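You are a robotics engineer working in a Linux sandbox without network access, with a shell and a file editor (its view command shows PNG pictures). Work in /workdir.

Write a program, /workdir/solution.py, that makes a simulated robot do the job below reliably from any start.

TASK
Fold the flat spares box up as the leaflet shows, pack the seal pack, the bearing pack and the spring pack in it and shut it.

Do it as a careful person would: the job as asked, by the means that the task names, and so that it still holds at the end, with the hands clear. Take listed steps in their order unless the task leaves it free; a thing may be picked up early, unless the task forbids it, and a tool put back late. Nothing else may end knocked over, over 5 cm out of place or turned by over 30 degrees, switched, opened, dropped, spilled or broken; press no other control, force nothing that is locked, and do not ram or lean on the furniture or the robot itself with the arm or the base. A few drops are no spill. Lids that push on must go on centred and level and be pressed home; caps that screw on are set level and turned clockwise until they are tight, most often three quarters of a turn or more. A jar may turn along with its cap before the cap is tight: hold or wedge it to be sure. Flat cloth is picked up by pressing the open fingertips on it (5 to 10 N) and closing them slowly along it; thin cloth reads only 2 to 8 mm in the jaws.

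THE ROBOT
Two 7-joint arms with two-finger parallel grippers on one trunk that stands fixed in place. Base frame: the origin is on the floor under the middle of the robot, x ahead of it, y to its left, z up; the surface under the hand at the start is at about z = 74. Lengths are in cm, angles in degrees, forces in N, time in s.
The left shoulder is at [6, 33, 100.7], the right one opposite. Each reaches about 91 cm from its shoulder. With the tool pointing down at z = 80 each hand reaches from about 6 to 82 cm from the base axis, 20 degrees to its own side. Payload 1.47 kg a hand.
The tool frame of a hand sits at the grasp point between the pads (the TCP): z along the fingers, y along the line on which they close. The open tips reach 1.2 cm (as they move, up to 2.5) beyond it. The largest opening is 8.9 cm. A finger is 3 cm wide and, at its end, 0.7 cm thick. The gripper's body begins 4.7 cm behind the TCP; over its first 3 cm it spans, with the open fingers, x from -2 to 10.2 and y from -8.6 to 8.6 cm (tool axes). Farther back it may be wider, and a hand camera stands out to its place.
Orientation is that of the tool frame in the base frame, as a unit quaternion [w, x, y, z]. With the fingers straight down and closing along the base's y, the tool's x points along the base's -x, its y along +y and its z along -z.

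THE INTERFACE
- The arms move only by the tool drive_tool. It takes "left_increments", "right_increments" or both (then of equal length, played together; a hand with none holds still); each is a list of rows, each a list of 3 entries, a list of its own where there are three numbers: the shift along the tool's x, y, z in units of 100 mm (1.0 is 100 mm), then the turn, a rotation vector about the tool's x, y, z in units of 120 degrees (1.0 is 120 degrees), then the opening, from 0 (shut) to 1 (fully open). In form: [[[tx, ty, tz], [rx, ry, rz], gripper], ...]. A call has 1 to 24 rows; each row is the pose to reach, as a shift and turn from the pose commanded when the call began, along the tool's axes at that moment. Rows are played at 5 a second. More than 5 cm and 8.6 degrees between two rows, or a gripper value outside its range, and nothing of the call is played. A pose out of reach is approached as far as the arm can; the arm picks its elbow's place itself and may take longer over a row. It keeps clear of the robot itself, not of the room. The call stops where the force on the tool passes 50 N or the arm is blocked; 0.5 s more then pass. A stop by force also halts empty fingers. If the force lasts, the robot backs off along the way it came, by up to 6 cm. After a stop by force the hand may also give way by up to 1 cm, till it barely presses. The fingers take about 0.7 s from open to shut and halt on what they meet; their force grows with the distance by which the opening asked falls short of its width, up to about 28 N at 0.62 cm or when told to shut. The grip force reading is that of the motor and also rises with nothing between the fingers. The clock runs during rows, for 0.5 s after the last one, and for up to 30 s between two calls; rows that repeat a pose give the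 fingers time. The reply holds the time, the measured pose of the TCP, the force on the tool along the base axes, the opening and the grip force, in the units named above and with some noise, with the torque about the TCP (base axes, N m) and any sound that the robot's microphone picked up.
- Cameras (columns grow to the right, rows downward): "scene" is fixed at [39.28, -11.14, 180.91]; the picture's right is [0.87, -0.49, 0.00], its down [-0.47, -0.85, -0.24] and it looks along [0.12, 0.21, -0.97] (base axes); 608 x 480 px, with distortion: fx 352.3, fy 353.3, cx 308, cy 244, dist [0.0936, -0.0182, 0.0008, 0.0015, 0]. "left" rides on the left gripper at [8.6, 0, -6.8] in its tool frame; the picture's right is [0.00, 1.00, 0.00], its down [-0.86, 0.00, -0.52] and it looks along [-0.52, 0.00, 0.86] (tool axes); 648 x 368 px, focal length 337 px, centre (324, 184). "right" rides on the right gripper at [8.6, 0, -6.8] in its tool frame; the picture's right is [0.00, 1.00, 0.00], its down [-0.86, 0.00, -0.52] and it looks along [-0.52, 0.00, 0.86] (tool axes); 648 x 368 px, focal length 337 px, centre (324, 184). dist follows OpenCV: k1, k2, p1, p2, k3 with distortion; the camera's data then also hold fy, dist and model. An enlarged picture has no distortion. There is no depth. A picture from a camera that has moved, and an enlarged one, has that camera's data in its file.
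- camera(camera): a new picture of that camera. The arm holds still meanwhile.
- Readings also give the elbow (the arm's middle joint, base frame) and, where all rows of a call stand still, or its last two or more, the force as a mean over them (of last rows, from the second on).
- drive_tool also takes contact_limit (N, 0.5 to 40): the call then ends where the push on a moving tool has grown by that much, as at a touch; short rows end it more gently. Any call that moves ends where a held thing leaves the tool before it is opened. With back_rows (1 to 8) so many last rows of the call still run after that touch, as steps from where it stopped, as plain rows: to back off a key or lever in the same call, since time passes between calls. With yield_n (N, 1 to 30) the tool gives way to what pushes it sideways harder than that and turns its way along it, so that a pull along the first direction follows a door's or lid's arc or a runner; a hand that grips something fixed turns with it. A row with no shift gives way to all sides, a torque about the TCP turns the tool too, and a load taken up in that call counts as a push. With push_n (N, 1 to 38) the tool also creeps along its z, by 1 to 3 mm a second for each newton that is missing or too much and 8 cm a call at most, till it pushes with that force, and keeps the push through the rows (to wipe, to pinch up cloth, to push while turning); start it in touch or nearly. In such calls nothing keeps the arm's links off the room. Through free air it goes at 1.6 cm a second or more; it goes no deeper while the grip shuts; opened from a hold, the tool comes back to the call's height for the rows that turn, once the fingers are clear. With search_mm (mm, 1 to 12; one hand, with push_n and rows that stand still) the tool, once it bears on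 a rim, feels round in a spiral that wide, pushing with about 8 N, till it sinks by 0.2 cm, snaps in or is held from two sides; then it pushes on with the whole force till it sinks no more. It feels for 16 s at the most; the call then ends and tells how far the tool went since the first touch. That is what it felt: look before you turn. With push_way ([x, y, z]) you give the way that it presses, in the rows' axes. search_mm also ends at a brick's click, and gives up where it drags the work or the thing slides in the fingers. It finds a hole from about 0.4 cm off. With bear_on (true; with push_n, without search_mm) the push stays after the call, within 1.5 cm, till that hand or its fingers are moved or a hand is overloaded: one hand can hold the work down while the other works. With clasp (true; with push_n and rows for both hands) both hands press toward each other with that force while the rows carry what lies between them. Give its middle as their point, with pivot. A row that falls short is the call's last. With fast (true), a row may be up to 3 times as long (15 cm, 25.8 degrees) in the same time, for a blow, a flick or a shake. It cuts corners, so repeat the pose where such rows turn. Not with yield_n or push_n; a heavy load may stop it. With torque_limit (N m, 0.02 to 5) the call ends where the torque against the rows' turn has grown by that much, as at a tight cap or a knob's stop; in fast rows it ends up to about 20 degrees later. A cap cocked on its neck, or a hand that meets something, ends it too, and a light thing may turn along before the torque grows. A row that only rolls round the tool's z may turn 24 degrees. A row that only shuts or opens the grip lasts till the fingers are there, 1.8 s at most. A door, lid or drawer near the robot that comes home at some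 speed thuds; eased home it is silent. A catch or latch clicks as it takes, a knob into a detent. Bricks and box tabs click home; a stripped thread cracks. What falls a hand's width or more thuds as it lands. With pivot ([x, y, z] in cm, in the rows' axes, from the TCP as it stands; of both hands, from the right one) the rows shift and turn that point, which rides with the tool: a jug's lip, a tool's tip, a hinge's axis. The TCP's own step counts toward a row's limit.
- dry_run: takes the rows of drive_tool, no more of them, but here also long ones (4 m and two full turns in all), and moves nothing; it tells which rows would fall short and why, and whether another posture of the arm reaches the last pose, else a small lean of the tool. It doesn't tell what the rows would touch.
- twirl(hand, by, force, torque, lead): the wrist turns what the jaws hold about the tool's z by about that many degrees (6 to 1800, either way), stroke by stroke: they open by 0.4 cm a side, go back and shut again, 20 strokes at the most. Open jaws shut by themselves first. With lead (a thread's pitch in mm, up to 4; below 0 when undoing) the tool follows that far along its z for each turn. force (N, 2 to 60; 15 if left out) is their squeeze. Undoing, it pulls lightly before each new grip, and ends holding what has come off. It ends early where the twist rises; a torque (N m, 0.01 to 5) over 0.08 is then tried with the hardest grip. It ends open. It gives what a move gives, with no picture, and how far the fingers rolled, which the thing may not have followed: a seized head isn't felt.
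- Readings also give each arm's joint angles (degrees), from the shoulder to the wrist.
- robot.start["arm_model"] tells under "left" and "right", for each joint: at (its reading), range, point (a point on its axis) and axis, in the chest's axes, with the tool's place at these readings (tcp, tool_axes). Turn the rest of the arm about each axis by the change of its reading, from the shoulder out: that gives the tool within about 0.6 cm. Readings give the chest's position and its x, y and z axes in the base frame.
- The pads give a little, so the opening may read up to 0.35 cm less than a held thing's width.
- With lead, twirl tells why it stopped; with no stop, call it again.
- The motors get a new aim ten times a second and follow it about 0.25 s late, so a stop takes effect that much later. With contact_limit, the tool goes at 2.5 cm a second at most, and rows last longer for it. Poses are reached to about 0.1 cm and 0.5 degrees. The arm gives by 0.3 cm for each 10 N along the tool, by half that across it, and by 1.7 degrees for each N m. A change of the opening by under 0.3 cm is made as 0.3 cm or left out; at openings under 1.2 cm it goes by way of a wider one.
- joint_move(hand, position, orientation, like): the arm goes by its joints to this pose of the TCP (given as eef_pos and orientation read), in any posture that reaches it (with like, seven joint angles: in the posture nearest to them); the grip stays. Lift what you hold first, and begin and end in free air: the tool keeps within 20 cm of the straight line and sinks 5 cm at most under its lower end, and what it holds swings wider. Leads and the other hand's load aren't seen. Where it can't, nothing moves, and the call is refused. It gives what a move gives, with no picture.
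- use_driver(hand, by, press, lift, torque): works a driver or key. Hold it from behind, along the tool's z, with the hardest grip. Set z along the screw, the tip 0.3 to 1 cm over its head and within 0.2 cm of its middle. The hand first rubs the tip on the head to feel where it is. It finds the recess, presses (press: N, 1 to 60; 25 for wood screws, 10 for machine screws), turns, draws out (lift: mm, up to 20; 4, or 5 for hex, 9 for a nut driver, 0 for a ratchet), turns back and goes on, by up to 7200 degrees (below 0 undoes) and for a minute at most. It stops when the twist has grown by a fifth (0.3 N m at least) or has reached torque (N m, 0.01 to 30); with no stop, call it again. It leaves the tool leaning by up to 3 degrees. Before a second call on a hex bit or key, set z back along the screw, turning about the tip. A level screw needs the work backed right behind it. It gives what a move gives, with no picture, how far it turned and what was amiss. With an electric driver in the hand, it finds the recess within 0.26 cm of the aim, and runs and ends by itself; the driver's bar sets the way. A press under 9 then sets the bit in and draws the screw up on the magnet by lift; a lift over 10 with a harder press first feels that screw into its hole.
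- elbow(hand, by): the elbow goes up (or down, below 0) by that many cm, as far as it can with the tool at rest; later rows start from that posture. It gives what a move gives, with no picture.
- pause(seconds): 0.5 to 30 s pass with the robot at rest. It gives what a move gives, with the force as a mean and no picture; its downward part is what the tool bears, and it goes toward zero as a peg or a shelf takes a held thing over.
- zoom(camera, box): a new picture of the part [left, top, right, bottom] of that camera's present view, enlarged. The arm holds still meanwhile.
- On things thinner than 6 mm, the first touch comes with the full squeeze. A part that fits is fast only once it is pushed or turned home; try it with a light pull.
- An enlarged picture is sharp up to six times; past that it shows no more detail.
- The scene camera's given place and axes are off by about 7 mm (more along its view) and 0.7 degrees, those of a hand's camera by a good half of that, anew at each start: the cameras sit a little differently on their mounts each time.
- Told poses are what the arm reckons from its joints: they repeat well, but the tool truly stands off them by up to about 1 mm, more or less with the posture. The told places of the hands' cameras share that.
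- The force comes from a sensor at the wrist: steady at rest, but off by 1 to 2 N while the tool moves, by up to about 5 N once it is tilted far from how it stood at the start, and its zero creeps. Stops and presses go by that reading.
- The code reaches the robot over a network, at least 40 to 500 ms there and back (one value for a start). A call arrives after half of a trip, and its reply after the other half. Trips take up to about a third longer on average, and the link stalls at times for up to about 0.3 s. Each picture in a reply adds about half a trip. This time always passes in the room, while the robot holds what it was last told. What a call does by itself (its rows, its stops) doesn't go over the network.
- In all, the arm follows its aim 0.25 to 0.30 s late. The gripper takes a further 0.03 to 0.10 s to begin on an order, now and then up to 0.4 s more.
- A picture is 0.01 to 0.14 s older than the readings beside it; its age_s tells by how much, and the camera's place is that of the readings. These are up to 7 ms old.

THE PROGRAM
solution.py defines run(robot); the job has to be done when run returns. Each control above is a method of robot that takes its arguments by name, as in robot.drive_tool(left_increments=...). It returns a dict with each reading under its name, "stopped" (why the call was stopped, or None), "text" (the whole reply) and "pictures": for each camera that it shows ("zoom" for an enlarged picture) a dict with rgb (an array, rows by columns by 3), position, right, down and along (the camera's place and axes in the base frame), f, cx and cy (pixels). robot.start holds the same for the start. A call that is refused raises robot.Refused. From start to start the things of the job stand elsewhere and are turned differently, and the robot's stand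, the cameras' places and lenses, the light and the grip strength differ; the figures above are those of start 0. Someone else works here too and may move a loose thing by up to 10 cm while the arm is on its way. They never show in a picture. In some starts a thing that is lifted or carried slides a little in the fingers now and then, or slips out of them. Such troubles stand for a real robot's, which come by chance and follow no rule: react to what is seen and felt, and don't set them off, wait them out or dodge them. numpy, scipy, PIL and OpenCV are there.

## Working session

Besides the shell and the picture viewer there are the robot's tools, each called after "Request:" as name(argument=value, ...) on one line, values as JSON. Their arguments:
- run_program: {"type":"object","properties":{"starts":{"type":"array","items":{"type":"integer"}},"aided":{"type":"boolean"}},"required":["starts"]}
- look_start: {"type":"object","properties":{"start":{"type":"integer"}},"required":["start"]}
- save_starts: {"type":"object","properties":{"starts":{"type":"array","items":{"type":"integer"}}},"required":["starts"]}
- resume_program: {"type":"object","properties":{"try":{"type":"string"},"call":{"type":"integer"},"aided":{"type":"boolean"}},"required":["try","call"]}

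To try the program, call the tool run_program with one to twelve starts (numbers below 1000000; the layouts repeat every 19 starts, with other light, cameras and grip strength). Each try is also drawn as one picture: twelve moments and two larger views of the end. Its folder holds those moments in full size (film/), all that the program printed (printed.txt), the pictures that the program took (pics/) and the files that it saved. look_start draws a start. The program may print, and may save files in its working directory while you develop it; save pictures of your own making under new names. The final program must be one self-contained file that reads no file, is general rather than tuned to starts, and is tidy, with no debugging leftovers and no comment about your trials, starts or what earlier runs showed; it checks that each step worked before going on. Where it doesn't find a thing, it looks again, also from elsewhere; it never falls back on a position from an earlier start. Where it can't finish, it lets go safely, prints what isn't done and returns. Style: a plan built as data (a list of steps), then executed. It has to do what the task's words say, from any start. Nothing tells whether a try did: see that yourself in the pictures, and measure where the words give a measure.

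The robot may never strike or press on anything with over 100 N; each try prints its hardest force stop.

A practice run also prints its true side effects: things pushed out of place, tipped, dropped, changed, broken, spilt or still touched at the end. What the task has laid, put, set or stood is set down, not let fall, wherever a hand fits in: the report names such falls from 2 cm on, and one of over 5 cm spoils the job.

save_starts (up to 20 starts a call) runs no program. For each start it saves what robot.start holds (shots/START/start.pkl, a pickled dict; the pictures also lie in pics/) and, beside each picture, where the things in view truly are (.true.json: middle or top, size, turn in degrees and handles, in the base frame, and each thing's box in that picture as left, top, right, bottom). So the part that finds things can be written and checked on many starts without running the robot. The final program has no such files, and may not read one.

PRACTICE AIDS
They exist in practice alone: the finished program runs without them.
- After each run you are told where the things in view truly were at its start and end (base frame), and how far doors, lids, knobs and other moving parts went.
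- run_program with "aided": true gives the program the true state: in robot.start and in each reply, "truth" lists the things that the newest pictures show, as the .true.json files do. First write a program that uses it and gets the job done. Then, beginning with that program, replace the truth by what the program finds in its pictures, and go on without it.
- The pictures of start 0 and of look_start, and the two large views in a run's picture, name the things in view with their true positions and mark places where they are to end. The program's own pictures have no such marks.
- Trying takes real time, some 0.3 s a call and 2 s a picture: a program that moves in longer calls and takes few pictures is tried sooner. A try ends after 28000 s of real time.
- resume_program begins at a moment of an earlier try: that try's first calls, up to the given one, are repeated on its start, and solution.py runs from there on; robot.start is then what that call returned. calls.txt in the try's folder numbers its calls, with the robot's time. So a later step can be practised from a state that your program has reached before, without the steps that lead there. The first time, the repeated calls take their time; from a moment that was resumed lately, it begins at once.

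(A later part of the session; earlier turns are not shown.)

View /tmp/m.png

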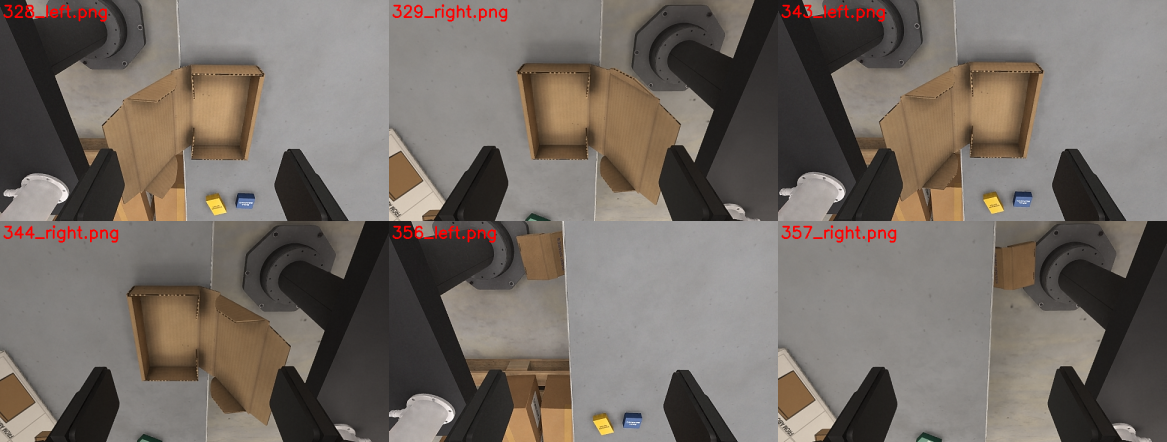

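```bash
cd /workdir/src; ls; wc -l *.py; cat mk; cat a_base.py
```

```text
a_base.py
b_model.py
c_eyes.py
d_job.py
e_fold.py
f_plan.py
lg
mk
off.py
peek.py
pv.py
py
res.py
show.py
sm
sub.py
t1.py
t2.py
t_survey.py
vz.py
x_a.py
x_b.py
x_ren.py
x_trace.py
z_dev.py
   301 a_base.py
    93 b_model.py
   270 c_eyes.py
   500 d_job.py
   482 e_fold.py
    69 f_plan.py
    27 off.py
    10 peek.py
    20 pv.py
    20 res.py
     8 show.py
     4 sub.py
     9 t1.py
    28 t2.py
    34 t_survey.py
    14 vz.py
    14 x_a.py
    41 x_b.py
     1 x_ren.py
    28 x_trace.py
   104 z_dev.py
  2077 total
#!/usr/bin/env python3
"""mk [final] [truth] [RUN STEPWORDS] [extra.py]"""
import sys,pickle,zlib,base64
a=sys.argv[1:]; P='/workdir/src/'
s=''.join(open(P+f).read() for f in ('a_base.py','b_model.py','c_eyes.py','d_job.py','e_fold.py','f_plan.py'))
if 'final' not in a:
    s+=open(P+'z_dev.py').read()
    if 'truth' in a: s+='\nUSE_TRUTH = True\n'; a.remove('truth')
    for f in [x for x in a if x.endswith('.py')]: s+='\n'+open(P+f).read(); a.remove(f)
    if a:
        S=pickle.load(open(f'/workdir/runs/{a[0]}/states.pkl','rb')); name=[n for n in S if a[1] in n][0]
        s+=f'\nRESUME = ({name!r}, {base64.b64encode(zlib.compress(S[name]))!r})\n'; print(name,'call',pickle.loads(S[name])['call'])
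compile(s,'solution.py','exec'); open('/workdir/solution.py','w').write(s)
"""Fold the flat spares box up, pack the three packs in it and shut it.

Lengths are in cm, angles in degrees, forces in N. The box frame has its origin under the middle of the
base panel, X along the front wall, Y toward the lid and z up. The box is worked with its lid toward the
robot, so the left hand is on its +X side.
"""
import contextlib
import itertools
import math
import re
from collections import namedtuple

import cv2
import numpy as np
from scipy import ndimage
from scipy.spatial.transform import Rotation

HANDS = ('left', 'right')
SIDE = {'left': 1, 'right': -1}
OTHER = {'left': 'right', 'right': 'left'}
MAX_GAP = 8.9
EX, EY, EZ = np.eye(3)


class Trouble(Exception):
    """A move or a look did not go as planned."""


# ---------------------------------------------------------------- geometry

def sind(a):
    return math.sin(math.radians(a))


def cosd(a):
    return math.cos(math.radians(a))


def wrap(a):
    return (a + 180) % 360 - 180


def unit(v):
    v = np.asarray(v, float)
    return v / np.linalg.norm(v)


def heading(a):
    return np.array([cosd(a), sind(a), 0.0])


def bearing_of(v):
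    return math.degrees(math.atan2(v[1], v[0]))


def turn(axis, a):
    return Rotation.from_rotvec(unit(axis) * math.radians(a)).as_matrix()


def lean(a, toward):
    """The direction that is a degrees off straight down, toward a level direction."""
    return unit([toward[0], toward[1], 0]) * sind(a) - EZ * cosd(a)


def aim(z, x):
    """The tool orientation with its fingers along z and its camera toward x."""
    z = unit(z)
    x = unit(np.asarray(x, float) - z * np.dot(x, z))
    return np.column_stack([x, np.cross(z, x), z])


def tip_reach(gap):
    """How far the fingertips stand beyond the TCP at this opening."""
    return float(np.interp(gap, [0, 1, 2, 3, 4, 5, 6, 7, 8, 8.9],
                           [2.46, 2.53, 2.56, 2.53, 2.46, 2.34, 2.16, 1.93, 1.62, 1.28]))


class Pose:
    """A place and orientation of a TCP, with the opening of the fingers."""

    def __init__(self, p, R, gap):
        self.p, self.R, self.gap = np.array(p, float), np.array(R, float), float(gap)

    def moved(self, shift):
        return Pose(self.p + shift, self.R, self.gap)

    def opened(self, gap):
        return Pose(self.p, self.R, gap)

    def backed(self, length):
        return self.moved(-self.R[:, 2] * length)

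    def distance(self, other):
        angle = Rotation.from_matrix(self.R.T @ other.R).magnitude()
        return np.linalg.norm(other.p - self.p), math.degrees(angle)

    def toward(self, other, t, swing=0.0):
        """The pose part of the way to another, turning about the vertical by `swing` and else the shortest way."""
        spin = Rotation.from_matrix(self.R.T @ turn(EZ, -swing) @ other.R).as_rotvec()
        R = turn(EZ, swing * t) @ self.R @ Rotation.from_rotvec(spin * t).as_matrix()
        return Pose(self.p + (other.p - self.p) * t, R, self.gap + (other.gap - self.gap) * t)


class Frame:
    """An upright frame whose origin lies on the table."""

    def __init__(self, x, y, z, yaw):
        self.origin, self.yaw = np.array([x, y, z], float), wrap(yaw)
        self.R = turn(EZ, yaw)

    def point(self, p):
        return self.origin + np.asarray(p, float) @ self.R.T

    def local(self, p):
        return (np.asarray(p, float) - self.origin) @ self.R

    def tip(self, p, x, z=-EZ, gap=0.0, at=(0, 0, 0)):
        """The pose that puts the fingertip (or the spot `at` off it, in tool axes) on the point p."""
        R = self.R @ aim(z, x)
        return Pose(self.point(p) - R @ (EZ * tip_reach(gap) + at), R, gap)


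# ---------------------------------------------------------------- the arms

class Arm:
    """The kinematics of one arm, to choose its posture and to tell what it can reach."""

    def __init__(self, model, chest):
        self.zero = np.array(model['at'], float)
        self.limits = np.array(model['range'], float)
        self.points = np.array(model['point'], float) + chest
        self.axes = np.array([unit(a) for a in model['axis']])
        self.tcp = np.array(model['tcp'], float) + chest
        u, _, vt = np.linalg.svd(np.array(model['tool_axes'], float).T)
        self.tool = u @ vt

    def forward(self, q):
        turns = Rotation.from_rotvec(self.axes * np.radians(q - self.zero)[:, None]).as_matrix()
        R, t, points, axes = np.eye(3), np.zeros(3), [], []
        for T, point, axis in zip(turns, self.points, self.axes):
            points.append(R @ point + t)
            axes.append(R @ axis)
            t, R = t + R @ (point - T @ point), R @ T
        return R @ self.tcp + t, R @ self.tool, np.array(points), np.array(axes)

    def inverse(self, pose, q):
        q = np.array(q, float)
        for _ in range(60):
            p, R, points, axes = self.forward(q)
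            error = np.r_[(pose.p - p) / 30, Rotation.from_matrix(pose.R @ R.T).as_rotvec()]
            J = np.vstack([np.cross(axes, p - points).T / 30, axes.T])
            inverse = J.T @ np.linalg.inv(J @ J.T + 1e-4 * np.eye(6))
            relax = -np.radians(q) * [0, 0, 1, 0, 0.3, 0, 0]
            step = inverse @ error + 0.3 * (relax - inverse @ (J @ relax))
            size = np.abs(step).max()
            q = np.clip(q + np.degrees(step) * min(1, 0.3 / (size + 1e-9)),
                        self.limits[:, 0] + 2, self.limits[:, 1] - 2)
            if size < 1e-3:
                break
        return q, np.linalg.norm(error[:3]) * 30 + np.degrees(np.linalg.norm(error[3:])) * 0.3

    def posture(self, pose):
        """Joint angles for a pose, elbow up and wrist little twisted."""
        out = pose.p - pose.R[:, 2] * 25 - self.points[0]
        swing = bearing_of(out) * self.axes[0][2]
        tries = [self.inverse(pose, [swing, 10, 0, 90, 0, 70, roll]) for roll in (-120, 0, 120)]
        return min(tries, key=lambda t: t[1] * 100 + np.abs(t[0]) @ [0, 0, 1, 0, 1, 0, 0.3])[0]

    def twist(self, pose):
        """How far the wrist is rolled in a pose with the fingers down; it cannot pass half a turn."""
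        return wrap(bearing_of(pose.R[:, 0]) - bearing_of(pose.p - self.points[1]))

    def swing(self, a, b):
        """The turn about the vertical between two poses where the wrist has to go the long way round, else 0."""
        roll = self.twist(b) - self.twist(a)
        swing = roll + wrap(bearing_of(b.p - self.points[1]) - bearing_of(a.p - self.points[1]))
        return swing if abs(swing) > 150 and max(a.R[2, 2], b.R[2, 2]) < -0.8 else 0.0

    def spare_reach(self, pose):
        """How much farther from its shoulder the wrist could go in this pose."""
        z = pose.R[:, 2]
        out = pose.p - z * 24.7 - self.points[1]
        return 63.0 - math.hypot(out @ z, np.linalg.norm(out - z * (out @ z)) - 7.6)

    def within_reach(self, pose):
        """A pose in free air, drawn in toward the shoulder if it is too far off."""
        return pose.moved(unit((self.points[1] - pose.p) * [1, 1, 0]) * 1.3 * max(0, 1 - self.spare_reach(pose)))


class Rig:
    """Both arms, driven by absolute poses."""

    def __init__(self, robot):
        self.robot = robot
        self.last = robot.start
        self.heard = ''
        chest = np.array(robot.start['chest position'])
        self.arm = {h: Arm(robot.start['arm_model'][h], chest) for h in HANDS}
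        self.cmd = {h: self.measured(h) for h in HANDS}
        self.zero = {h: np.zeros(3) for h in HANDS}

    def call(self, name, **args):
        try:
            reply = getattr(self.robot, name)(**args)
        except self.robot.Refused as why:
            raise Trouble(f'{name} was refused: {why}')
        if 'left_eef_pos' in reply:
            self.last = reply
        self.heard += ' '.join(line for line in reply['text'].splitlines() if 'heard' in line)
        return reply

    def measured(self, hand):
        w, x, y, z = self.last[hand + '_orientation']
        return Pose(self.last[hand + '_eef_pos'], Rotation.from_quat([x, y, z, w]).as_matrix(),
                    self.last[hand + '_finger_gap'])

    def gap(self, hand):
        return self.last[hand + '_finger_gap']

    def tip(self, hand, at=(0, 0, 0)):
        pose = self.measured(hand)
        return pose.p + pose.R @ (EZ * tip_reach(self.cmd[hand].gap) + at)

    def force(self, hand):
        """The force on the tool since it was last tared."""
        return np.array(self.last.get(hand + '_mean force', self.last[hand + '_ft_force'])) - self.zero[hand]

    def tare(self, hand):
        self.zero[hand] = self.zero[hand] + self.force(hand)

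    def sync(self, hand):
        self.cmd[hand] = self.measured(hand).opened(self.cmd[hand].gap)

    def wait(self, seconds):
        self.call('pause', seconds=seconds)

    def rows(self, hand, poses):
        base = self.cmd[hand]
        return [[(base.R.T @ (q.p - base.p) / 10).tolist(),
                 (Rotation.from_matrix(base.R.T @ q.R).as_rotvec(degrees=True) / 120).tolist(),
                 float(np.clip(q.gap / MAX_GAP, 0, 1))] for q in poses]

    def go(self, ways, step=4.0, settle=0, carrying=False, slack=0.4, **options):
        """Take each hand through its list of poses, together; then stand still for `settle` rows."""
        at, path = {h: self.cmd[h] for h in ways}, []
        for i in range(max(map(len, ways.values()))):
            to = {h: way[min(i, len(way) - 1)] for h, way in ways.items()}
            swings = {h: self.arm[h].swing(at[h], to[h]) for h in ways}
            spans = [(*at[h].distance(to[h]), 1.15 * abs(swings[h])) for h in ways]
            n = max(1, *(math.ceil(max(d / step, a / 8, b / 8) - 1e-6) for d, a, b in spans))
            path += [{h: at[h].toward(to[h], (k + 1) / n, swings[h]) for h in ways} for k in range(n)]
            at = to
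        path += [at] * settle
        while path:
            part = path[:24 if len(path) <= 24 else min(24, len(path) - settle - 1)]
            rows = {h + '_increments': self.rows(h, [row[h] for row in part]) for h in ways}
            reply = self.call('drive_tool', **rows, **options)
            stopped, played = reply['stopped'], len(part)
            if stopped or 'out of reach' in reply['text']:
                row = re.search(r'row (\d+)', stopped or '')
                played = int(row.group(1)) if row else played
                for h in ways:
                    self.cmd[h] = self.measured(h).opened(part[played - 1][h].gap)
                if stopped and (carrying or 'left the tool' not in stopped):
                    raise Trouble(stopped)
                if not stopped and max(self.cmd[h].distance(part[-1][h])[0] for h in ways) > slack:
                    raise Trouble('a pose is out of reach')
            else:
                self.cmd.update(part[-1])
            path = path[played:]

    def move(self, hand, *poses, **options):
        self.go({hand: list(poses)}, **options)

    def press(self, hand, poses, force, way=None, **options):
        """Go through poses while pushing along `way` (the fingers, if none is given) with this force."""
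        R = self.cmd[hand].R
        if way is None:
            way = R[:, 2]
        else:
            options['push_way'] = (R.T @ way).tolist()
        self.go({hand: poses}, push_n=float(np.clip(force - self.zero[hand] @ way, 1, 38)), **options)
        self.sync(hand)

    def hop(self, hand, pose):
        """Go to a pose in free air by the joints, into the usual posture."""
        x, y, z, w = Rotation.from_matrix(pose.R).as_quat()
        reply = self.call('joint_move', hand=hand, position=pose.p.tolist(), orientation=[w, x, y, z],
                          like=self.arm[hand].posture(pose).tolist())
        self.sync(hand)
        if reply['stopped']:
            raise Trouble(reply['stopped'])
        if abs(self.cmd[hand].gap - pose.gap) > 0.2:
            self.move(hand, pose)

    def unwind(self, hand):
        """Bring an arm whose elbow has wandered back into the usual posture; the hand has to be in free air."""
        pose = self.cmd[hand]
        if np.abs(self.arm[hand].posture(pose) - self.last[hand + '_joint angles']).max() > 30:
            with contextlib.suppress(Trouble):
                self.hop(hand, pose)
```

```bash
cd /workdir/src; cat e_fold.py
```

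```text
    # ------------------------------------------------------------ the tray

    def overbend(self, name, rest, first, most):
        """How far to bend a crease so that it springs back to `rest`: farther than last time if that fell short."""
        short = rest - self.angles[name]
        again = name in self.bent and 0 < short < 30
        self.bent[name] = min(self.bent[name] + 1.8 * short, most) if again else first
        return self.bent[name]

    def at_side(self, hand, out, up):
        """The pose with the inner corner of the shut fingertips that far outside a side's crease and that high."""
        return self.box.tip([SIDE[hand] * (10.15 + out), 0, up], SIDE[hand] * EX, at=(-1.5, 0, 0))

    def round_side(self, hand, a, radius, off=0.15):
        return self.at_side(hand, radius * cosd(a) + off * sind(a), radius * sind(a) - off * cosd(a))

    def lift_side(self, hand):
        """Press on the edge of a flat side and rub it upward, so that a finger fits under it.

        One finger starts the edge off the table; then the hand is canted and swivelled, so that the other
        finger takes over from well below the edge.
        """
        rig, s, name, flank = self.rig, SIDE[hand], f'{hand} side', (-1.5, 0, 0)
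        self.hold(OTHER[hand], -3 * s, 0)
        inward = -s * self.box.R[:, 0]

        def tip(out, up, cant=0.0, swivel=3.0):
            R = turn(EZ, -s * swivel) @ turn(EX, -cant)
            return self.box.tip([s * (10.15 + out), 0, up], s * R[:, 0], -R[:, 2], 3, at=flank)

        def rub(up):
            out = s * X - 14.9 + math.sqrt(4.75 ** 2 - (up + 0.2) ** 2)
            return tip(out, z + up, np.interp(up, [0.3, 0.95], [0, 15]), np.interp(up, [0.9, 1.2], [3, -3]))

        rig.move(hand, tip(5.9, 9))
        floor = self.land(hand, tip(5.9, 0)) - 0.08
        rig.move(hand, tip(5.5, floor), tip(4.1, floor), step=0.5, settle=2)
        rig.sync(hand)
        X, _, z = self.box.local(rig.tip(hand, flank))
        rig.press(hand, [rub(up) for up in (0, 0, *np.arange(0, 1.3, 0.15), 1.5, 1.8, 2.1, 2.4, 2.7)], 11, way=inward)
        if rig.force(hand) @ inward < -2:
            rig.move(hand, tip(2.6, 3.4, 15, -3), tip(1.6, 3.8, 15, -3), step=0.6, settle=2, contact_limit=12)
        rig.move(hand, rig.cmd[hand].moved(EZ * 0.5 - inward * 2), tip(6, 5), step=1)
        rig.sync(hand)
        self.watch(hand)
        self.look(**{name: 35})
        return self.angles[name] > 26

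    def bend_side(self, hand):
        """Bend a side well past upright, so that it springs back to there."""
        name = f'{hand} side'
        self.hold(OTHER[hand], -3 * SIDE[hand], 0)
        over = self.overbend(name, 88, 153, 162)
        self.rig.move(hand, self.at_side(hand, 5.8, 9), self.at_side(hand, 5.6, 0.6))
        self.rig.move(hand, self.at_side(hand, 1.2, 0.8), self.at_side(hand, 0.3, 2.9),
                      *[self.round_side(hand, a, 3.6) for a in (100, 120, 138, over)], step=0.8)
        self.rig.wait(15)
        self.rig.move(hand, self.round_side(hand, 125, 3.6), self.round_side(hand, 100, 3.6),
                      self.at_side(hand, 1.5, 3.4), self.at_side(hand, 1.5, 7), step=1.2)
        self.watch(hand)
        self.look(**{name: 88, f'{hand} front ear': -15, f'{hand} back ear': -15})
        return self.angles[name] > 84

    def fold_ear(self, hand, end):
        """Sweep an ear round into the tray with a shut hand, never dragging its side inward."""
        s, t, name = SIDE[hand], {'front': -1, 'back': 1}[end], f'{hand} {end} ear'
        self.hold(OTHER[hand], -3 * s, 0)
        first, dwell, rest, least = {'front': (153, 0.5, 82, 72), 'back': (162, 12, 96, 89)}[end]
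        over = self.overbend(name, rest, first, 172)

        def tip(inward, along, tilt=0.0, up=1.2):
            return self.box.tip([s * (10.15 - inward), t * (6.06 + along), up], s * EX, lean(tilt, -s * EX))

        def bend(a, radius=3.8):
            return tip(radius * sind(a) + 1.3 - 0.14 * cosd(a), radius * cosd(a) + 0.9 + 0.14 * sind(a))

        self.rig.move(hand, tip(-6.5, 4.3, 10, 7), tip(-6.5, 4.3, 10, 5.5))
        self.rig.move(hand, tip(-6.5, 4.3, 10), tip(5.2, 4.3, 10), *[bend(a) for a in np.linspace(90, over, 7)],
                      step=1.2, settle=2, contact_limit=12)
        self.rig.wait(dwell)
        self.rig.move(hand, *[bend(a) for a in np.linspace(over, 90, 4)], tip(5.1, 2.8), tip(5.1, 2.8, up=6.5))
        self.watch(hand)
        self.look(**{name: rest})
        return self.angles[name] > least

    def square_side(self, hand):
        """Push a side upright again; the front wall needs its ends to bear on."""
        name = f'{hand} side'
        self.hold(OTHER[hand], -3 * SIDE[hand], 0)
        self.rig.move(hand, self.at_side(hand, 3, 7), self.at_side(hand, 3, 2.5))
        self.rig.move(hand, self.at_side(hand, 0.1, 2.5), step=1, settle=8)
        self.rig.move(hand, self.at_side(hand, 2, 2.5), self.at_side(hand, 2, 7))
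        self.watch(hand)
        self.look(**{name: 87})
        return self.angles[name] > 83

    def raise_front(self):
        """Lift the front wall by the edge of the inner wall, rubbed upward with one pad, and push it upright.

        One corner of the pad starts the edge off the table; then the pad is canted and swivelled, so that its
        other corner takes over from well below the edge.
        """
        rig, hand, gap = self.rig, 'right', 4
        self.hold('left', 2.5, 3.8, bearing=30, tilt=18)
        inward, corner = self.box.R[:, 1], (-1.5, -gap / 2, 0)

        def tip(out, up, cant=0.0, swivel=0.0):
            R = turn(EZ, swivel) @ turn(EX, 5) @ turn(EY, -cant)
            return self.box.tip([1.2, -6.43 - out, up], -R[:, 0], -R[:, 2], gap, at=corner)

        def edge(up):
            return np.interp(up, range(9), [9.95, 9.91, 9.75, 9.45, 9.03, 8.45, 7.72, 6.8, 5.6])

        def rub(*heights):
            _, Y, now = self.box.local(rig.tip(hand, corner))
            poses = [tip(edge(z) - edge(now) - Y - 6.43, z, np.interp(z, [1.2, 2], [0, 17]),
                         np.interp(z, [2, 2.4], [4, -3])) for z in heights]
            rig.press(hand, poses, 7, way=inward, settle=2)
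            return rig.force(hand) @ inward < -1.5

        rig.move(hand, tip(6, 12), tip(10.7, 7, 0, 4), slack=2)
        floor = self.land(hand, tip(10.7, 0, 0, 4))
        rig.move(hand, tip(10.5, floor, 0, 4), tip(9.5, floor, 0, 4), step=0.4, settle=2)
        strokes = (0.1, 0.2, 0.4, 0.6, *np.linspace(0.8, 2.4, 9)), np.linspace(2.7, 5, 8), np.linspace(5.3, 8, 9)
        for heights in strokes:
            if not rub(*heights):
                raise Trouble('the pad lost the edge')
        rig.move(hand, tip(4.2, 8, 17), tip(2.8, 7.4, 9), tip(1.5, 6.6), tip(0.1, 6.3), tip(-0.5, 6.3), step=0.6,
                 settle=6)
        rig.move(hand, tip(2, 7), tip(7, 7.5), tip(8.5, 11), step=1.5, slack=2)
        rig.sync(hand)
        self.watch(hand)
        self.loose['inner wall'] = 6.0
        self.look(front_wall=47, wall_top=2)
        return self.angles['front wall'] > 25

    def roll_front(self):
        """Roll the inner wall over the ears and pinch it against the front wall."""
        hand, X = 'right', -2.5
        self.hold('left', 2.5, 3.8, bearing=30, tilt=18)

        def tip(Y, z, gap=0.0, tilt=0.0):
            return self.box.tip([X, Y, z], -EX, lean(tilt, EY), gap, at=(0, gap / 2 + 0.28, 0))

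        def roll(a, radius):
            top, crease = min(a, 90), np.interp(a, [46, 62, 105, 130], [-6.3, -6.6, -6.6, -6.35])
            return (crease + 0.64 * sind(top) + radius * sind(a) - 0.44 * cosd(a),
                    4.93 + 0.64 * cosd(top) + radius * cosd(a) + 0.14 * sind(a))

        def straddle(a):
            Y, z = roll(a, 3.4)
            return tip(Y, z, Y - 0.28 - np.interp(a, [110, 130], [-8.3, -6.65]), np.interp(a, [94, 110], [-6, 0]))

        def jaws(gap, z, pull=0.0):
            return self.box.tip([X, -6.62 + gap / 2 - pull, z + 0.08 * pull], -EX, gap=gap)

        def swung(a):
            """The fingertip on the inner wall as it is bent now, with the front wall at this angle."""
            _, Y, z = turn(EX, 90 - a) @ (np.r_[0, roll(bent, 3.2)] + EY * 6.43)
            return tip(Y - 6.43, z)

        bent = min(self.angles['wall top'] + self.angles['inner wall'], 85)
        wall = min(self.angles['front wall'], 80)
        clear = swung(wall).moved(self.box.R @ [0, -2.6, bent / 50 - 0.4])
        self.rig.move(hand, tip(-12, 14), clear.moved(EZ * 4), clear, slack=2)
        self.rig.move(hand, *[swung(a) for a in np.linspace(wall, 88, 6)],
                      *[tip(*roll(a, 3.7)) for a in (15, 30, 40, 46, 54, 62, 70, 79, 88) if a > bent], step=1, settle=2)
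        self.rig.move(hand, *[tip(*roll(88 + gap, 3.7 - gap * 0.05), gap, -gap * 1.2)
                              for gap in np.arange(1.3, 5.4, 0.4)], settle=2)
        self.rig.move(hand, *[straddle(a) for a in (94, 100, 107, 114, 121, 128, 130)], step=1, settle=1)
        if self.rig.gap(hand) < 4:
            self.rig.move(hand, *[jaws(3.6, z) for z in (2.2, 1.7, 1.2, 0.8, 0.5)], settle=2)
        if self.rig.gap(hand) > 4:
            self.rig.move(hand, self.rig.cmd[hand].opened(6.5), settle=2)
            self.rig.move(hand, self.raised(hand, 12))
            self.watch(hand)
            self.look(front_wall=50, wall_top=55, inner_wall=15)
            return False
        self.rig.move(hand, *[jaws(gap, 0.6) for gap in (3.2, 2.8, 2.4, 2.0, 1.6)], jaws(1.4, 0.6).opened(0), settle=2)
        for pull in (0.5, 1.0, 1.5):
            if self.rig.gap(hand) > 1.1:
                self.rig.move(hand, jaws(1.4, 0.6, pull).opened(0), settle=3)
        self.rig.move(hand, jaws(0.9, 0.6).opened(0), settle=2)
        self.rig.move(hand, jaws(0.9, 0.6).opened(3), settle=2)
        self.rig.move(hand, jaws(0.9, 7).opened(3))
        self.angles.update({f'{h} {part}': 89.5 for h in HANDS for part in ('side', 'front ear')})
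        self.loose = {}
        self.watch(hand)
        self.look(front_wall=89.5, wall_top=79, inner_wall=100)
        return self.angles['front wall'] > 80 and self.angles['wall top'] + self.angles['inner wall'] > 150

    def lock_tabs(self):
        """Press on the top of the front wall till both its tabs have clicked into their slots."""
        self.release()
        for hand in ('right', 'left'):
            if not self.locked:
                self.press_tabs(hand)
        self.angles.update({'front wall': 89.5, 'wall top': 81, 'inner wall': 98})
        self.loose = {}
        self.look()
        return self.locked

    def press_tabs(self, hand):
        s = SIDE[hand]
        top = self.box.tip([4 * s, -6.1, 5.6], s * EX)
        self.rig.move(hand, top.moved(EZ * 3), top, settle=2)
        self.rig.tare(hand)
        for force in (10, 20):
            if not self.locked:
                self.rig.press(hand, [self.rig.cmd[hand]] * 6, force)
        self.rig.move(hand, self.raised(hand, 9))
        self.rig.sync(hand)
        self.watch(hand)

    # ------------------------------------------------------------ the lid

    def side_grip(self, frame, gap=0.0, lift=0.0):
        """The right hand's pose astride its side wall."""
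        return Pose(frame.point([-10.15, -2.5, 4.26 + lift]), frame.R @ aim(-EZ, -EY), gap)

    def take_tray(self):
        """Take the tray by a side wall and slide it to where the lid is worked; the hand stays on."""
        near = self.sides[0]
        goal = Frame(float(np.clip(53.5, near + 8, near + 24)), -6, self.eyes.table, 90)
        self.rig.move('right', self.side_grip(self.box, 3, 10), self.side_grip(self.box, 3, 4), settle=1)
        self.rig.move('right', self.side_grip(self.box, 3), contact_limit=6)
        self.rig.move('right', self.side_grip(self.box), settle=3)
        if self.rig.gap('right') < 0.08:
            raise Trouble('the fingers missed the side wall')
        self.rig.move('right', self.side_grip(self.box, 0, 0.2), self.side_grip(goal, 0, 0.2), self.side_grip(goal),
                      step=1.5, settle=2, carrying=True)
        self.box = self.station = goal
        self.watch('left')
        self.look()
        if np.linalg.norm(self.box.origin - goal.origin) > 1.5 or abs(wrap(self.box.yaw - 90)) > 5:
            raise Trouble('the tray slipped in the fingers')

    def leave_tray(self):
        pose = self.rig.cmd['right'].opened(2)
        self.rig.move('right', pose, settle=2)
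        self.rig.move('right', pose.moved(EZ * 8))
        self.watch('right')

    def raise_back(self):
        """Get a finger under the end of the lid, where it overhangs the table, and push the back wall up."""
        self.take_tray()

        def tip(wall, lid, along, tilt, off=0.0):
            crease, u, inward = lid_axes(wall, lid)
            z, face = lean(tilt, -EY), np.array([0, -cosd(tilt), sind(tilt)])
            point = crease + u * along - inward * 0.14 + (z * 2.5 - face * (1.1 + off) if along > 15 else -face * 0.55)
            return self.box.tip(point + EX * 4, EX, z)

        under = tip(0, 0, 15.7, 25, 1.5)
        self.rig.move('left', under.moved(EZ * 12), under)
        lifts = (0, 0), (2, 1.5), (4, 3), (7, 5), (11, 8), (16, 12), (22, 16), (28, 21), (34, 26), (40, 30)
        self.rig.move('left', *[tip(wall, lid, 15.7, 25) for wall, lid in lifts], step=1.5)
        self.rig.move('left', tip(50, 35, 12, 35), tip(62, 33, 8.5, 45), tip(72, 25, 5, 50), tip(82, 15, 1.5, 50),
                      tip(91, 10, -0.7, 50), tip(94, 10, -0.7, 50), step=1.2)
        self.rig.wait(15)
        self.rig.move('left', tip(80, 15, 1.5, 50), tip(66, 20, 6, 50), tip(54, 16, 12, 40), tip(50, 14, 17, 25, 2),
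                      step=2)
        self.angles.update({'back wall': 44, 'lid': 18})
        self.rig.move('left', self.raised('left', 22))
        self.watch('left')
        self.leave_tray()
        self.look(back_wall=44, lid=18)
        return self.angles['back wall'] > 30

    def lid_now(self):
        return lid_axes(self.angles['back wall'], self.angles['lid'])

    def beside_lid(self, hand):
        return self.box.tip([SIDE[hand] * 20, 12, 24], SIDE[hand] * EX)

    def wing_grip(self, hand, a, gap=0.0, back=0.0):
        """The pose astride a wing that stands at this angle."""
        crease, u, inward = self.lid_now()
        wing = SIDE[hand] * EX * cosd(a) + inward * sind(a)
        point = crease + SIDE[hand] * EX * 9.7 + u * 7.8 + wing * 2.3
        return self.box.tip(point, wing, -u * cosd(15) - wing * sind(15)).opened(gap).backed(back)

    def draw_off(self, *hands):
        """Open the fingers a little and draw these hands back off the card."""
        self.rig.go({h: [self.rig.cmd[h].opened(2)] for h in hands}, settle=2)
        self.rig.go({h: [self.rig.cmd[h].backed(10)] for h in hands})
        self.watch(*HANDS)

    def roll_wings(self):
        """Take both wings by their faces and roll them up."""
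        self.bring_back()
        now = {h: self.angles[f'{h} wing'] for h in HANDS}
        self.rig.go({h: [self.beside_lid(h), self.wing_grip(h, a, 5, 7), self.wing_grip(h, a, 5)]
                     for h, a in now.items()})
        self.rig.go({h: [self.wing_grip(h, a)] for h, a in now.items()}, settle=3)
        if min(map(self.rig.gap, HANDS)) < 0.08:
            raise Trouble('the fingers missed a wing')
        self.rig.go({h: [self.wing_grip(h, a) for a in np.linspace(now[h], 88, 12)[1:]] for h in HANDS}, settle=8)
        self.rig.go({h: [self.wing_grip(h, a) for a in (80, 72, 64, 56, 48)] for h in HANDS})
        self.draw_off(*HANDS)
        self.look(left_wing=46, right_wing=46)
        return all(self.angles[f'{h} wing'] > 33 for h in HANDS)

    def take_lid(self, hand):
        """Reach over the flap and shut a hand on the faces of the lid; the other hand waits beside it."""
        self.bring_back()
        crease, u, _ = self.lid_now()
        out = SIDE[hand] * EX
        grip = self.box.tip(crease + u * 10.2, out, -u * cosd(14) - out * sind(14), 5)
        self.rig.go({hand: [grip.backed(9)], OTHER[hand]: [self.beside_lid(OTHER[hand])]})
        self.rig.move(hand, grip, step=2)
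        self.rig.move(hand, grip.opened(0), settle=3)
        if self.rig.gap(hand) < 0.08:
            raise Trouble('the fingers missed the lid')

    def wing_pinch(self, hand, a, clear=0.0):
        """The pose with one finger behind the lid and the tip of the other on a wing that stands at this angle."""
        crease, u, inward = self.lid_now()
        out, radius = SIDE[hand] * EX, np.interp(a, [55, 95], [2.5, 3])
        z, x = -u * cosd(35) - out * sind(35), out * cosd(35) - u * sind(35)
        depth = radius * sind(a) - 0.14 * cosd(a)
        gap = depth + 0.14 + clear
        point = crease + u * 8 + out * (9.7 + radius * cosd(a) + 0.14 * sind(a)) + inward * (depth - gap / 2)
        return self.box.tip(point + x * 1.5, x, z, gap)

    def pinch_wing(self, hand):
        """Sweep a wing round and squeeze it nearly flat against the lid, so that it springs back to a right angle.

        The other hand holds the lid meanwhile; else the push would turn the whole box.
        """
        name = f'{hand} wing'
        self.take_lid(OTHER[hand])
        over = self.overbend(name, 95, 160, 168)
        now = min(self.angles[name], 60) - 15
        start = self.wing_pinch(hand, now, 1).moved(self.box.R[:, 0] * SIDE[hand] * 2.2)
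        self.rig.move(hand, start.backed(4), start)
        self.rig.move(hand, *[self.wing_pinch(hand, a, np.interp(a, [90, 110], [0.5, 0]))
                              for a in (*np.linspace(now, 145, 13), over)], step=0.9, settle=2)
        self.rig.move(hand, self.wing_pinch(hand, over), settle=3)
        self.rig.wait(10)
        self.rig.move(hand, *[self.wing_pinch(hand, a, 0.6 * (a < 100)) for a in (140, 125, 110, 95, 80, 65)], start,
                      start.backed(6), self.beside_lid(hand))
        self.draw_off(OTHER[hand])
        self.look(**{name: 95})
        return self.angles[name] > 88 and not self.stands_out(name)

    def stands_out(self, wing):
        """Whether the outline of the box, as it was last seen, fits better with this wing spread than folded in."""
        folded, *spread = [self.eyes.overlap(self.views, BOX, 'card', self.box, {**self.angles, wing: a})
                           for a in (92, 45, 20, -5)]
        return max(spread) > folded + 70

    def fold_flap(self):
        """Take the lid's flap by its faces and bend it in."""
        self.bring_back()
        crease, u, inward = self.lid_now()

        def grip(a, gap=0.0, back=0.0):
            flap = u * cosd(a) + inward * sind(a)
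            return self.box.tip(crease + u * 11.81 + flap * (1.1 + back) + EX * 3, EX, -flap).opened(gap)

        now = self.angles['flap']
        self.stand_aside('right')
        self.rig.move('left', grip(now, 5, 7), grip(now, 5))
        self.rig.move('left', grip(now), settle=3)
        self.rig.move('left', *[grip(a) for a in np.linspace(now, 98, 13)[1:]], settle=2)
        self.rig.wait(10)
        self.rig.move('left', grip(85), grip(70), grip(58))
        self.rig.move('left', grip(58, 2), settle=2)
        self.rig.move('left', grip(58, 2, 6), self.box.tip([14, 2, 26], EX))
        self.watch(*HANDS)
        self.look(flap=55)
        return self.angles['flap'] > 42

    # ------------------------------------------------------------ packing and shutting

    def in_slot(self, name):
        frame, pack = self.packs[name], PACKS[name]
        off = np.abs(self.box.local(frame.origin)[:2] - pack.slot)
        return off[0] < 0.9 and off[1] < 1.2 and abs((frame.yaw - self.box.yaw + 45) % pack.period - 45) < 12

    def put_in(self, name):
        """Set a pack down in its place in the tray; a square one with the fingers before and behind it."""
        self.bring_back()
        hand, hold = self.pick(name)
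        s, start, pack = SIDE[hand], self.packs[name], PACKS[name]
        yaw = self.box.yaw + max(range(0, 360, pack.period),
                                 key=lambda a: turn(EZ, a) @ hold[:, 0] @ [2 * s, -1, 0])
        slot, near = Frame(*self.box.point([*pack.slot, CARD]), yaw), Frame(*self.box.point([s * 17, -1, 0]), yaw)
        if np.abs(self.box.local(start.origin)[:2]).max() < 17:
            route = [(start, 6.5), (slot, 6.2)]
        else:
            height = self.height_over(name, start.origin, near.origin)
            route = [(start, height), (near, height), (near, 6.5), (slot, 6.2)]
        self.carry(name, hand, hold, route)
        seen = self.find_pack(name, [self.eyes.view(hand)])
        self.rig.move(hand, self.raised(hand, 20))
        self.watch(*HANDS)
        self.look()
        return seen and self.in_slot(name)

    def on_show(self):
        """The packs whose colours showed at their places in the tray when the box was last looked at."""
        def shows(pack, view):
            X, Y = pack.slot
            spots = [[(X + x, Y + y, CARD + PACK_HEIGHT) for x in (-1, 0, 1)] for y in (-1, 0, 1)]
            return view.at(view.tint(pack.colour), view.project(self.box.point(spots))).mean() > 0.5

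        return [name for name, pack in PACKS.items() if any(shows(pack, view) for view in self.views)]

    def count_packs(self):
        """See that all the packs lie in the tray, and pack again one that does not."""
        missing = [name for name in PACKS if name not in self.on_show()]
        if missing:
            self.find_packs(missing[:1])
            self.put_in(missing[0])
        return len(self.on_show()) == len(PACKS)

    def lid_push(self, wall, lid, along, tilt, off=0.0):
        """The left hand's pose with its shut tip on the outside of the lid."""
        crease, u, inward = lid_axes(wall, lid)
        z, face = lean(tilt, -EY), np.array([0, -cosd(tilt), sind(tilt)])
        bulge = max(p @ inward for s in (1, -1) for p in (s * face * 0.55, s * face * 1.25 - z * 0.9))
        return self.box.tip(crease + u * along - inward * (0.14 + off + bulge) + EX * 0.5, EX, z)

    def flap_push(self, lid, flap, off=0.0):
        """The right hand's pose with the edge of its shut tip on the outside of the flap."""
        crease, u, inward = lid_axes(90, lid)
        along, face = u * cosd(flap) + inward * sind(flap), u * sind(flap) - inward * cosd(flap)
        tilt = np.interp(flap + lid - 90, [10, 50], [0, 12])
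        return self.box.tip(crease + u * 11.81 + along * 2.1 + face * (0.14 + off), -EY, lean(tilt, EY),
                            at=(-1.5, 0, 0))

    def shut_lid(self):
        """Swing the lid over, tuck its flap in behind the front wall and press it level."""
        self.bring_back()
        rig, box = self.rig, self.box
        wall, lid = self.angles['back wall'], self.angles['lid']
        self.loose = {}

        def swing(t, off=0.0):
            return self.lid_push(wall + (90 - wall) * t, lid + (46 - lid) * t, 8, 45, off)

        def rim(up):
            return box.tip([-1, -6.5, 5.07 + up], -EY, lean(18, EY))

        def behind(off, up=0.0):
            return box.tip([0, 7.41 + off, 3.2 + up], EX, lean(20, -EY))

        rig.move('left', box.tip([20, 18, 24], EX))
        rig.move('right', box.tip([-6, -8, 16], -EY), rim(4), rim(0.3), settle=2)
        rig.tare('right')
        rig.press('right', [rig.cmd['right']] * 6, 8, way=-EZ, bear_on=True)
        rig.move('left', swing(0, 3).moved(EZ * 8), swing(0, 2))
        rig.move('left', *[swing(t) for t in np.linspace(0, 1, 11)], step=1.5, settle=2, contact_limit=14)
        rig.sync('right')
        rig.move('right', rig.cmd['right'].moved(EZ), box.tip([-1, -9.5, 10], -EY, lean(6, EY)),
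                 box.tip([-1, -9.5, 15], -EY))
        rig.sync('right')
        flap = self.angles['flap']
        rig.move('right', self.flap_push(46, flap, 2), self.flap_push(46, flap), self.flap_push(50, flap + 2),
                 self.flap_push(53, flap + 3), step=1, settle=2)
        rig.move('left', swing(1, 2), behind(2, 6), behind(1), behind(0), step=2, settle=2)
        tuck = (58, 68), (62, 82), (65, 97), (68, 109), (71, 114), (74, 114), (78, 111)
        rig.move('right', *[self.flap_push(*angles) for angles in tuck], step=0.6, settle=2)
        rig.move('left', behind(1), step=0.5)
        rig.move('left', behind(1, 7), self.lid_push(90, 77, 7.5, 30, 2.5), step=1.5, settle=1)
        rig.move('left', self.lid_push(90, 78, 7.5, 30), step=0.6, settle=2, contact_limit=10)
        rig.move('right', self.flap_push(78, 111, 1).moved(EZ * 0.5), self.flap_push(78, 111, 1.8).moved(EZ * 8),
                 step=1)
        rig.move('left', self.lid_push(90, 92, 7.5, 30), step=0.3, settle=2, contact_limit=14)
        rig.wait(15)
        rig.move('left', self.lid_push(90, 84, 7.5, 30), step=0.3)
        self.watch(*HANDS)
        self.look(back_wall=88, lid=92)
        return self.angles['back wall'] + self.angles['lid'] > 174 and not self.on_show()

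    def check_wings(self):
        """See that no wing has been left outside the shut box."""
        self.look()
        return not any(self.stands_out(f'{hand} wing') for hand in HANDS)
```

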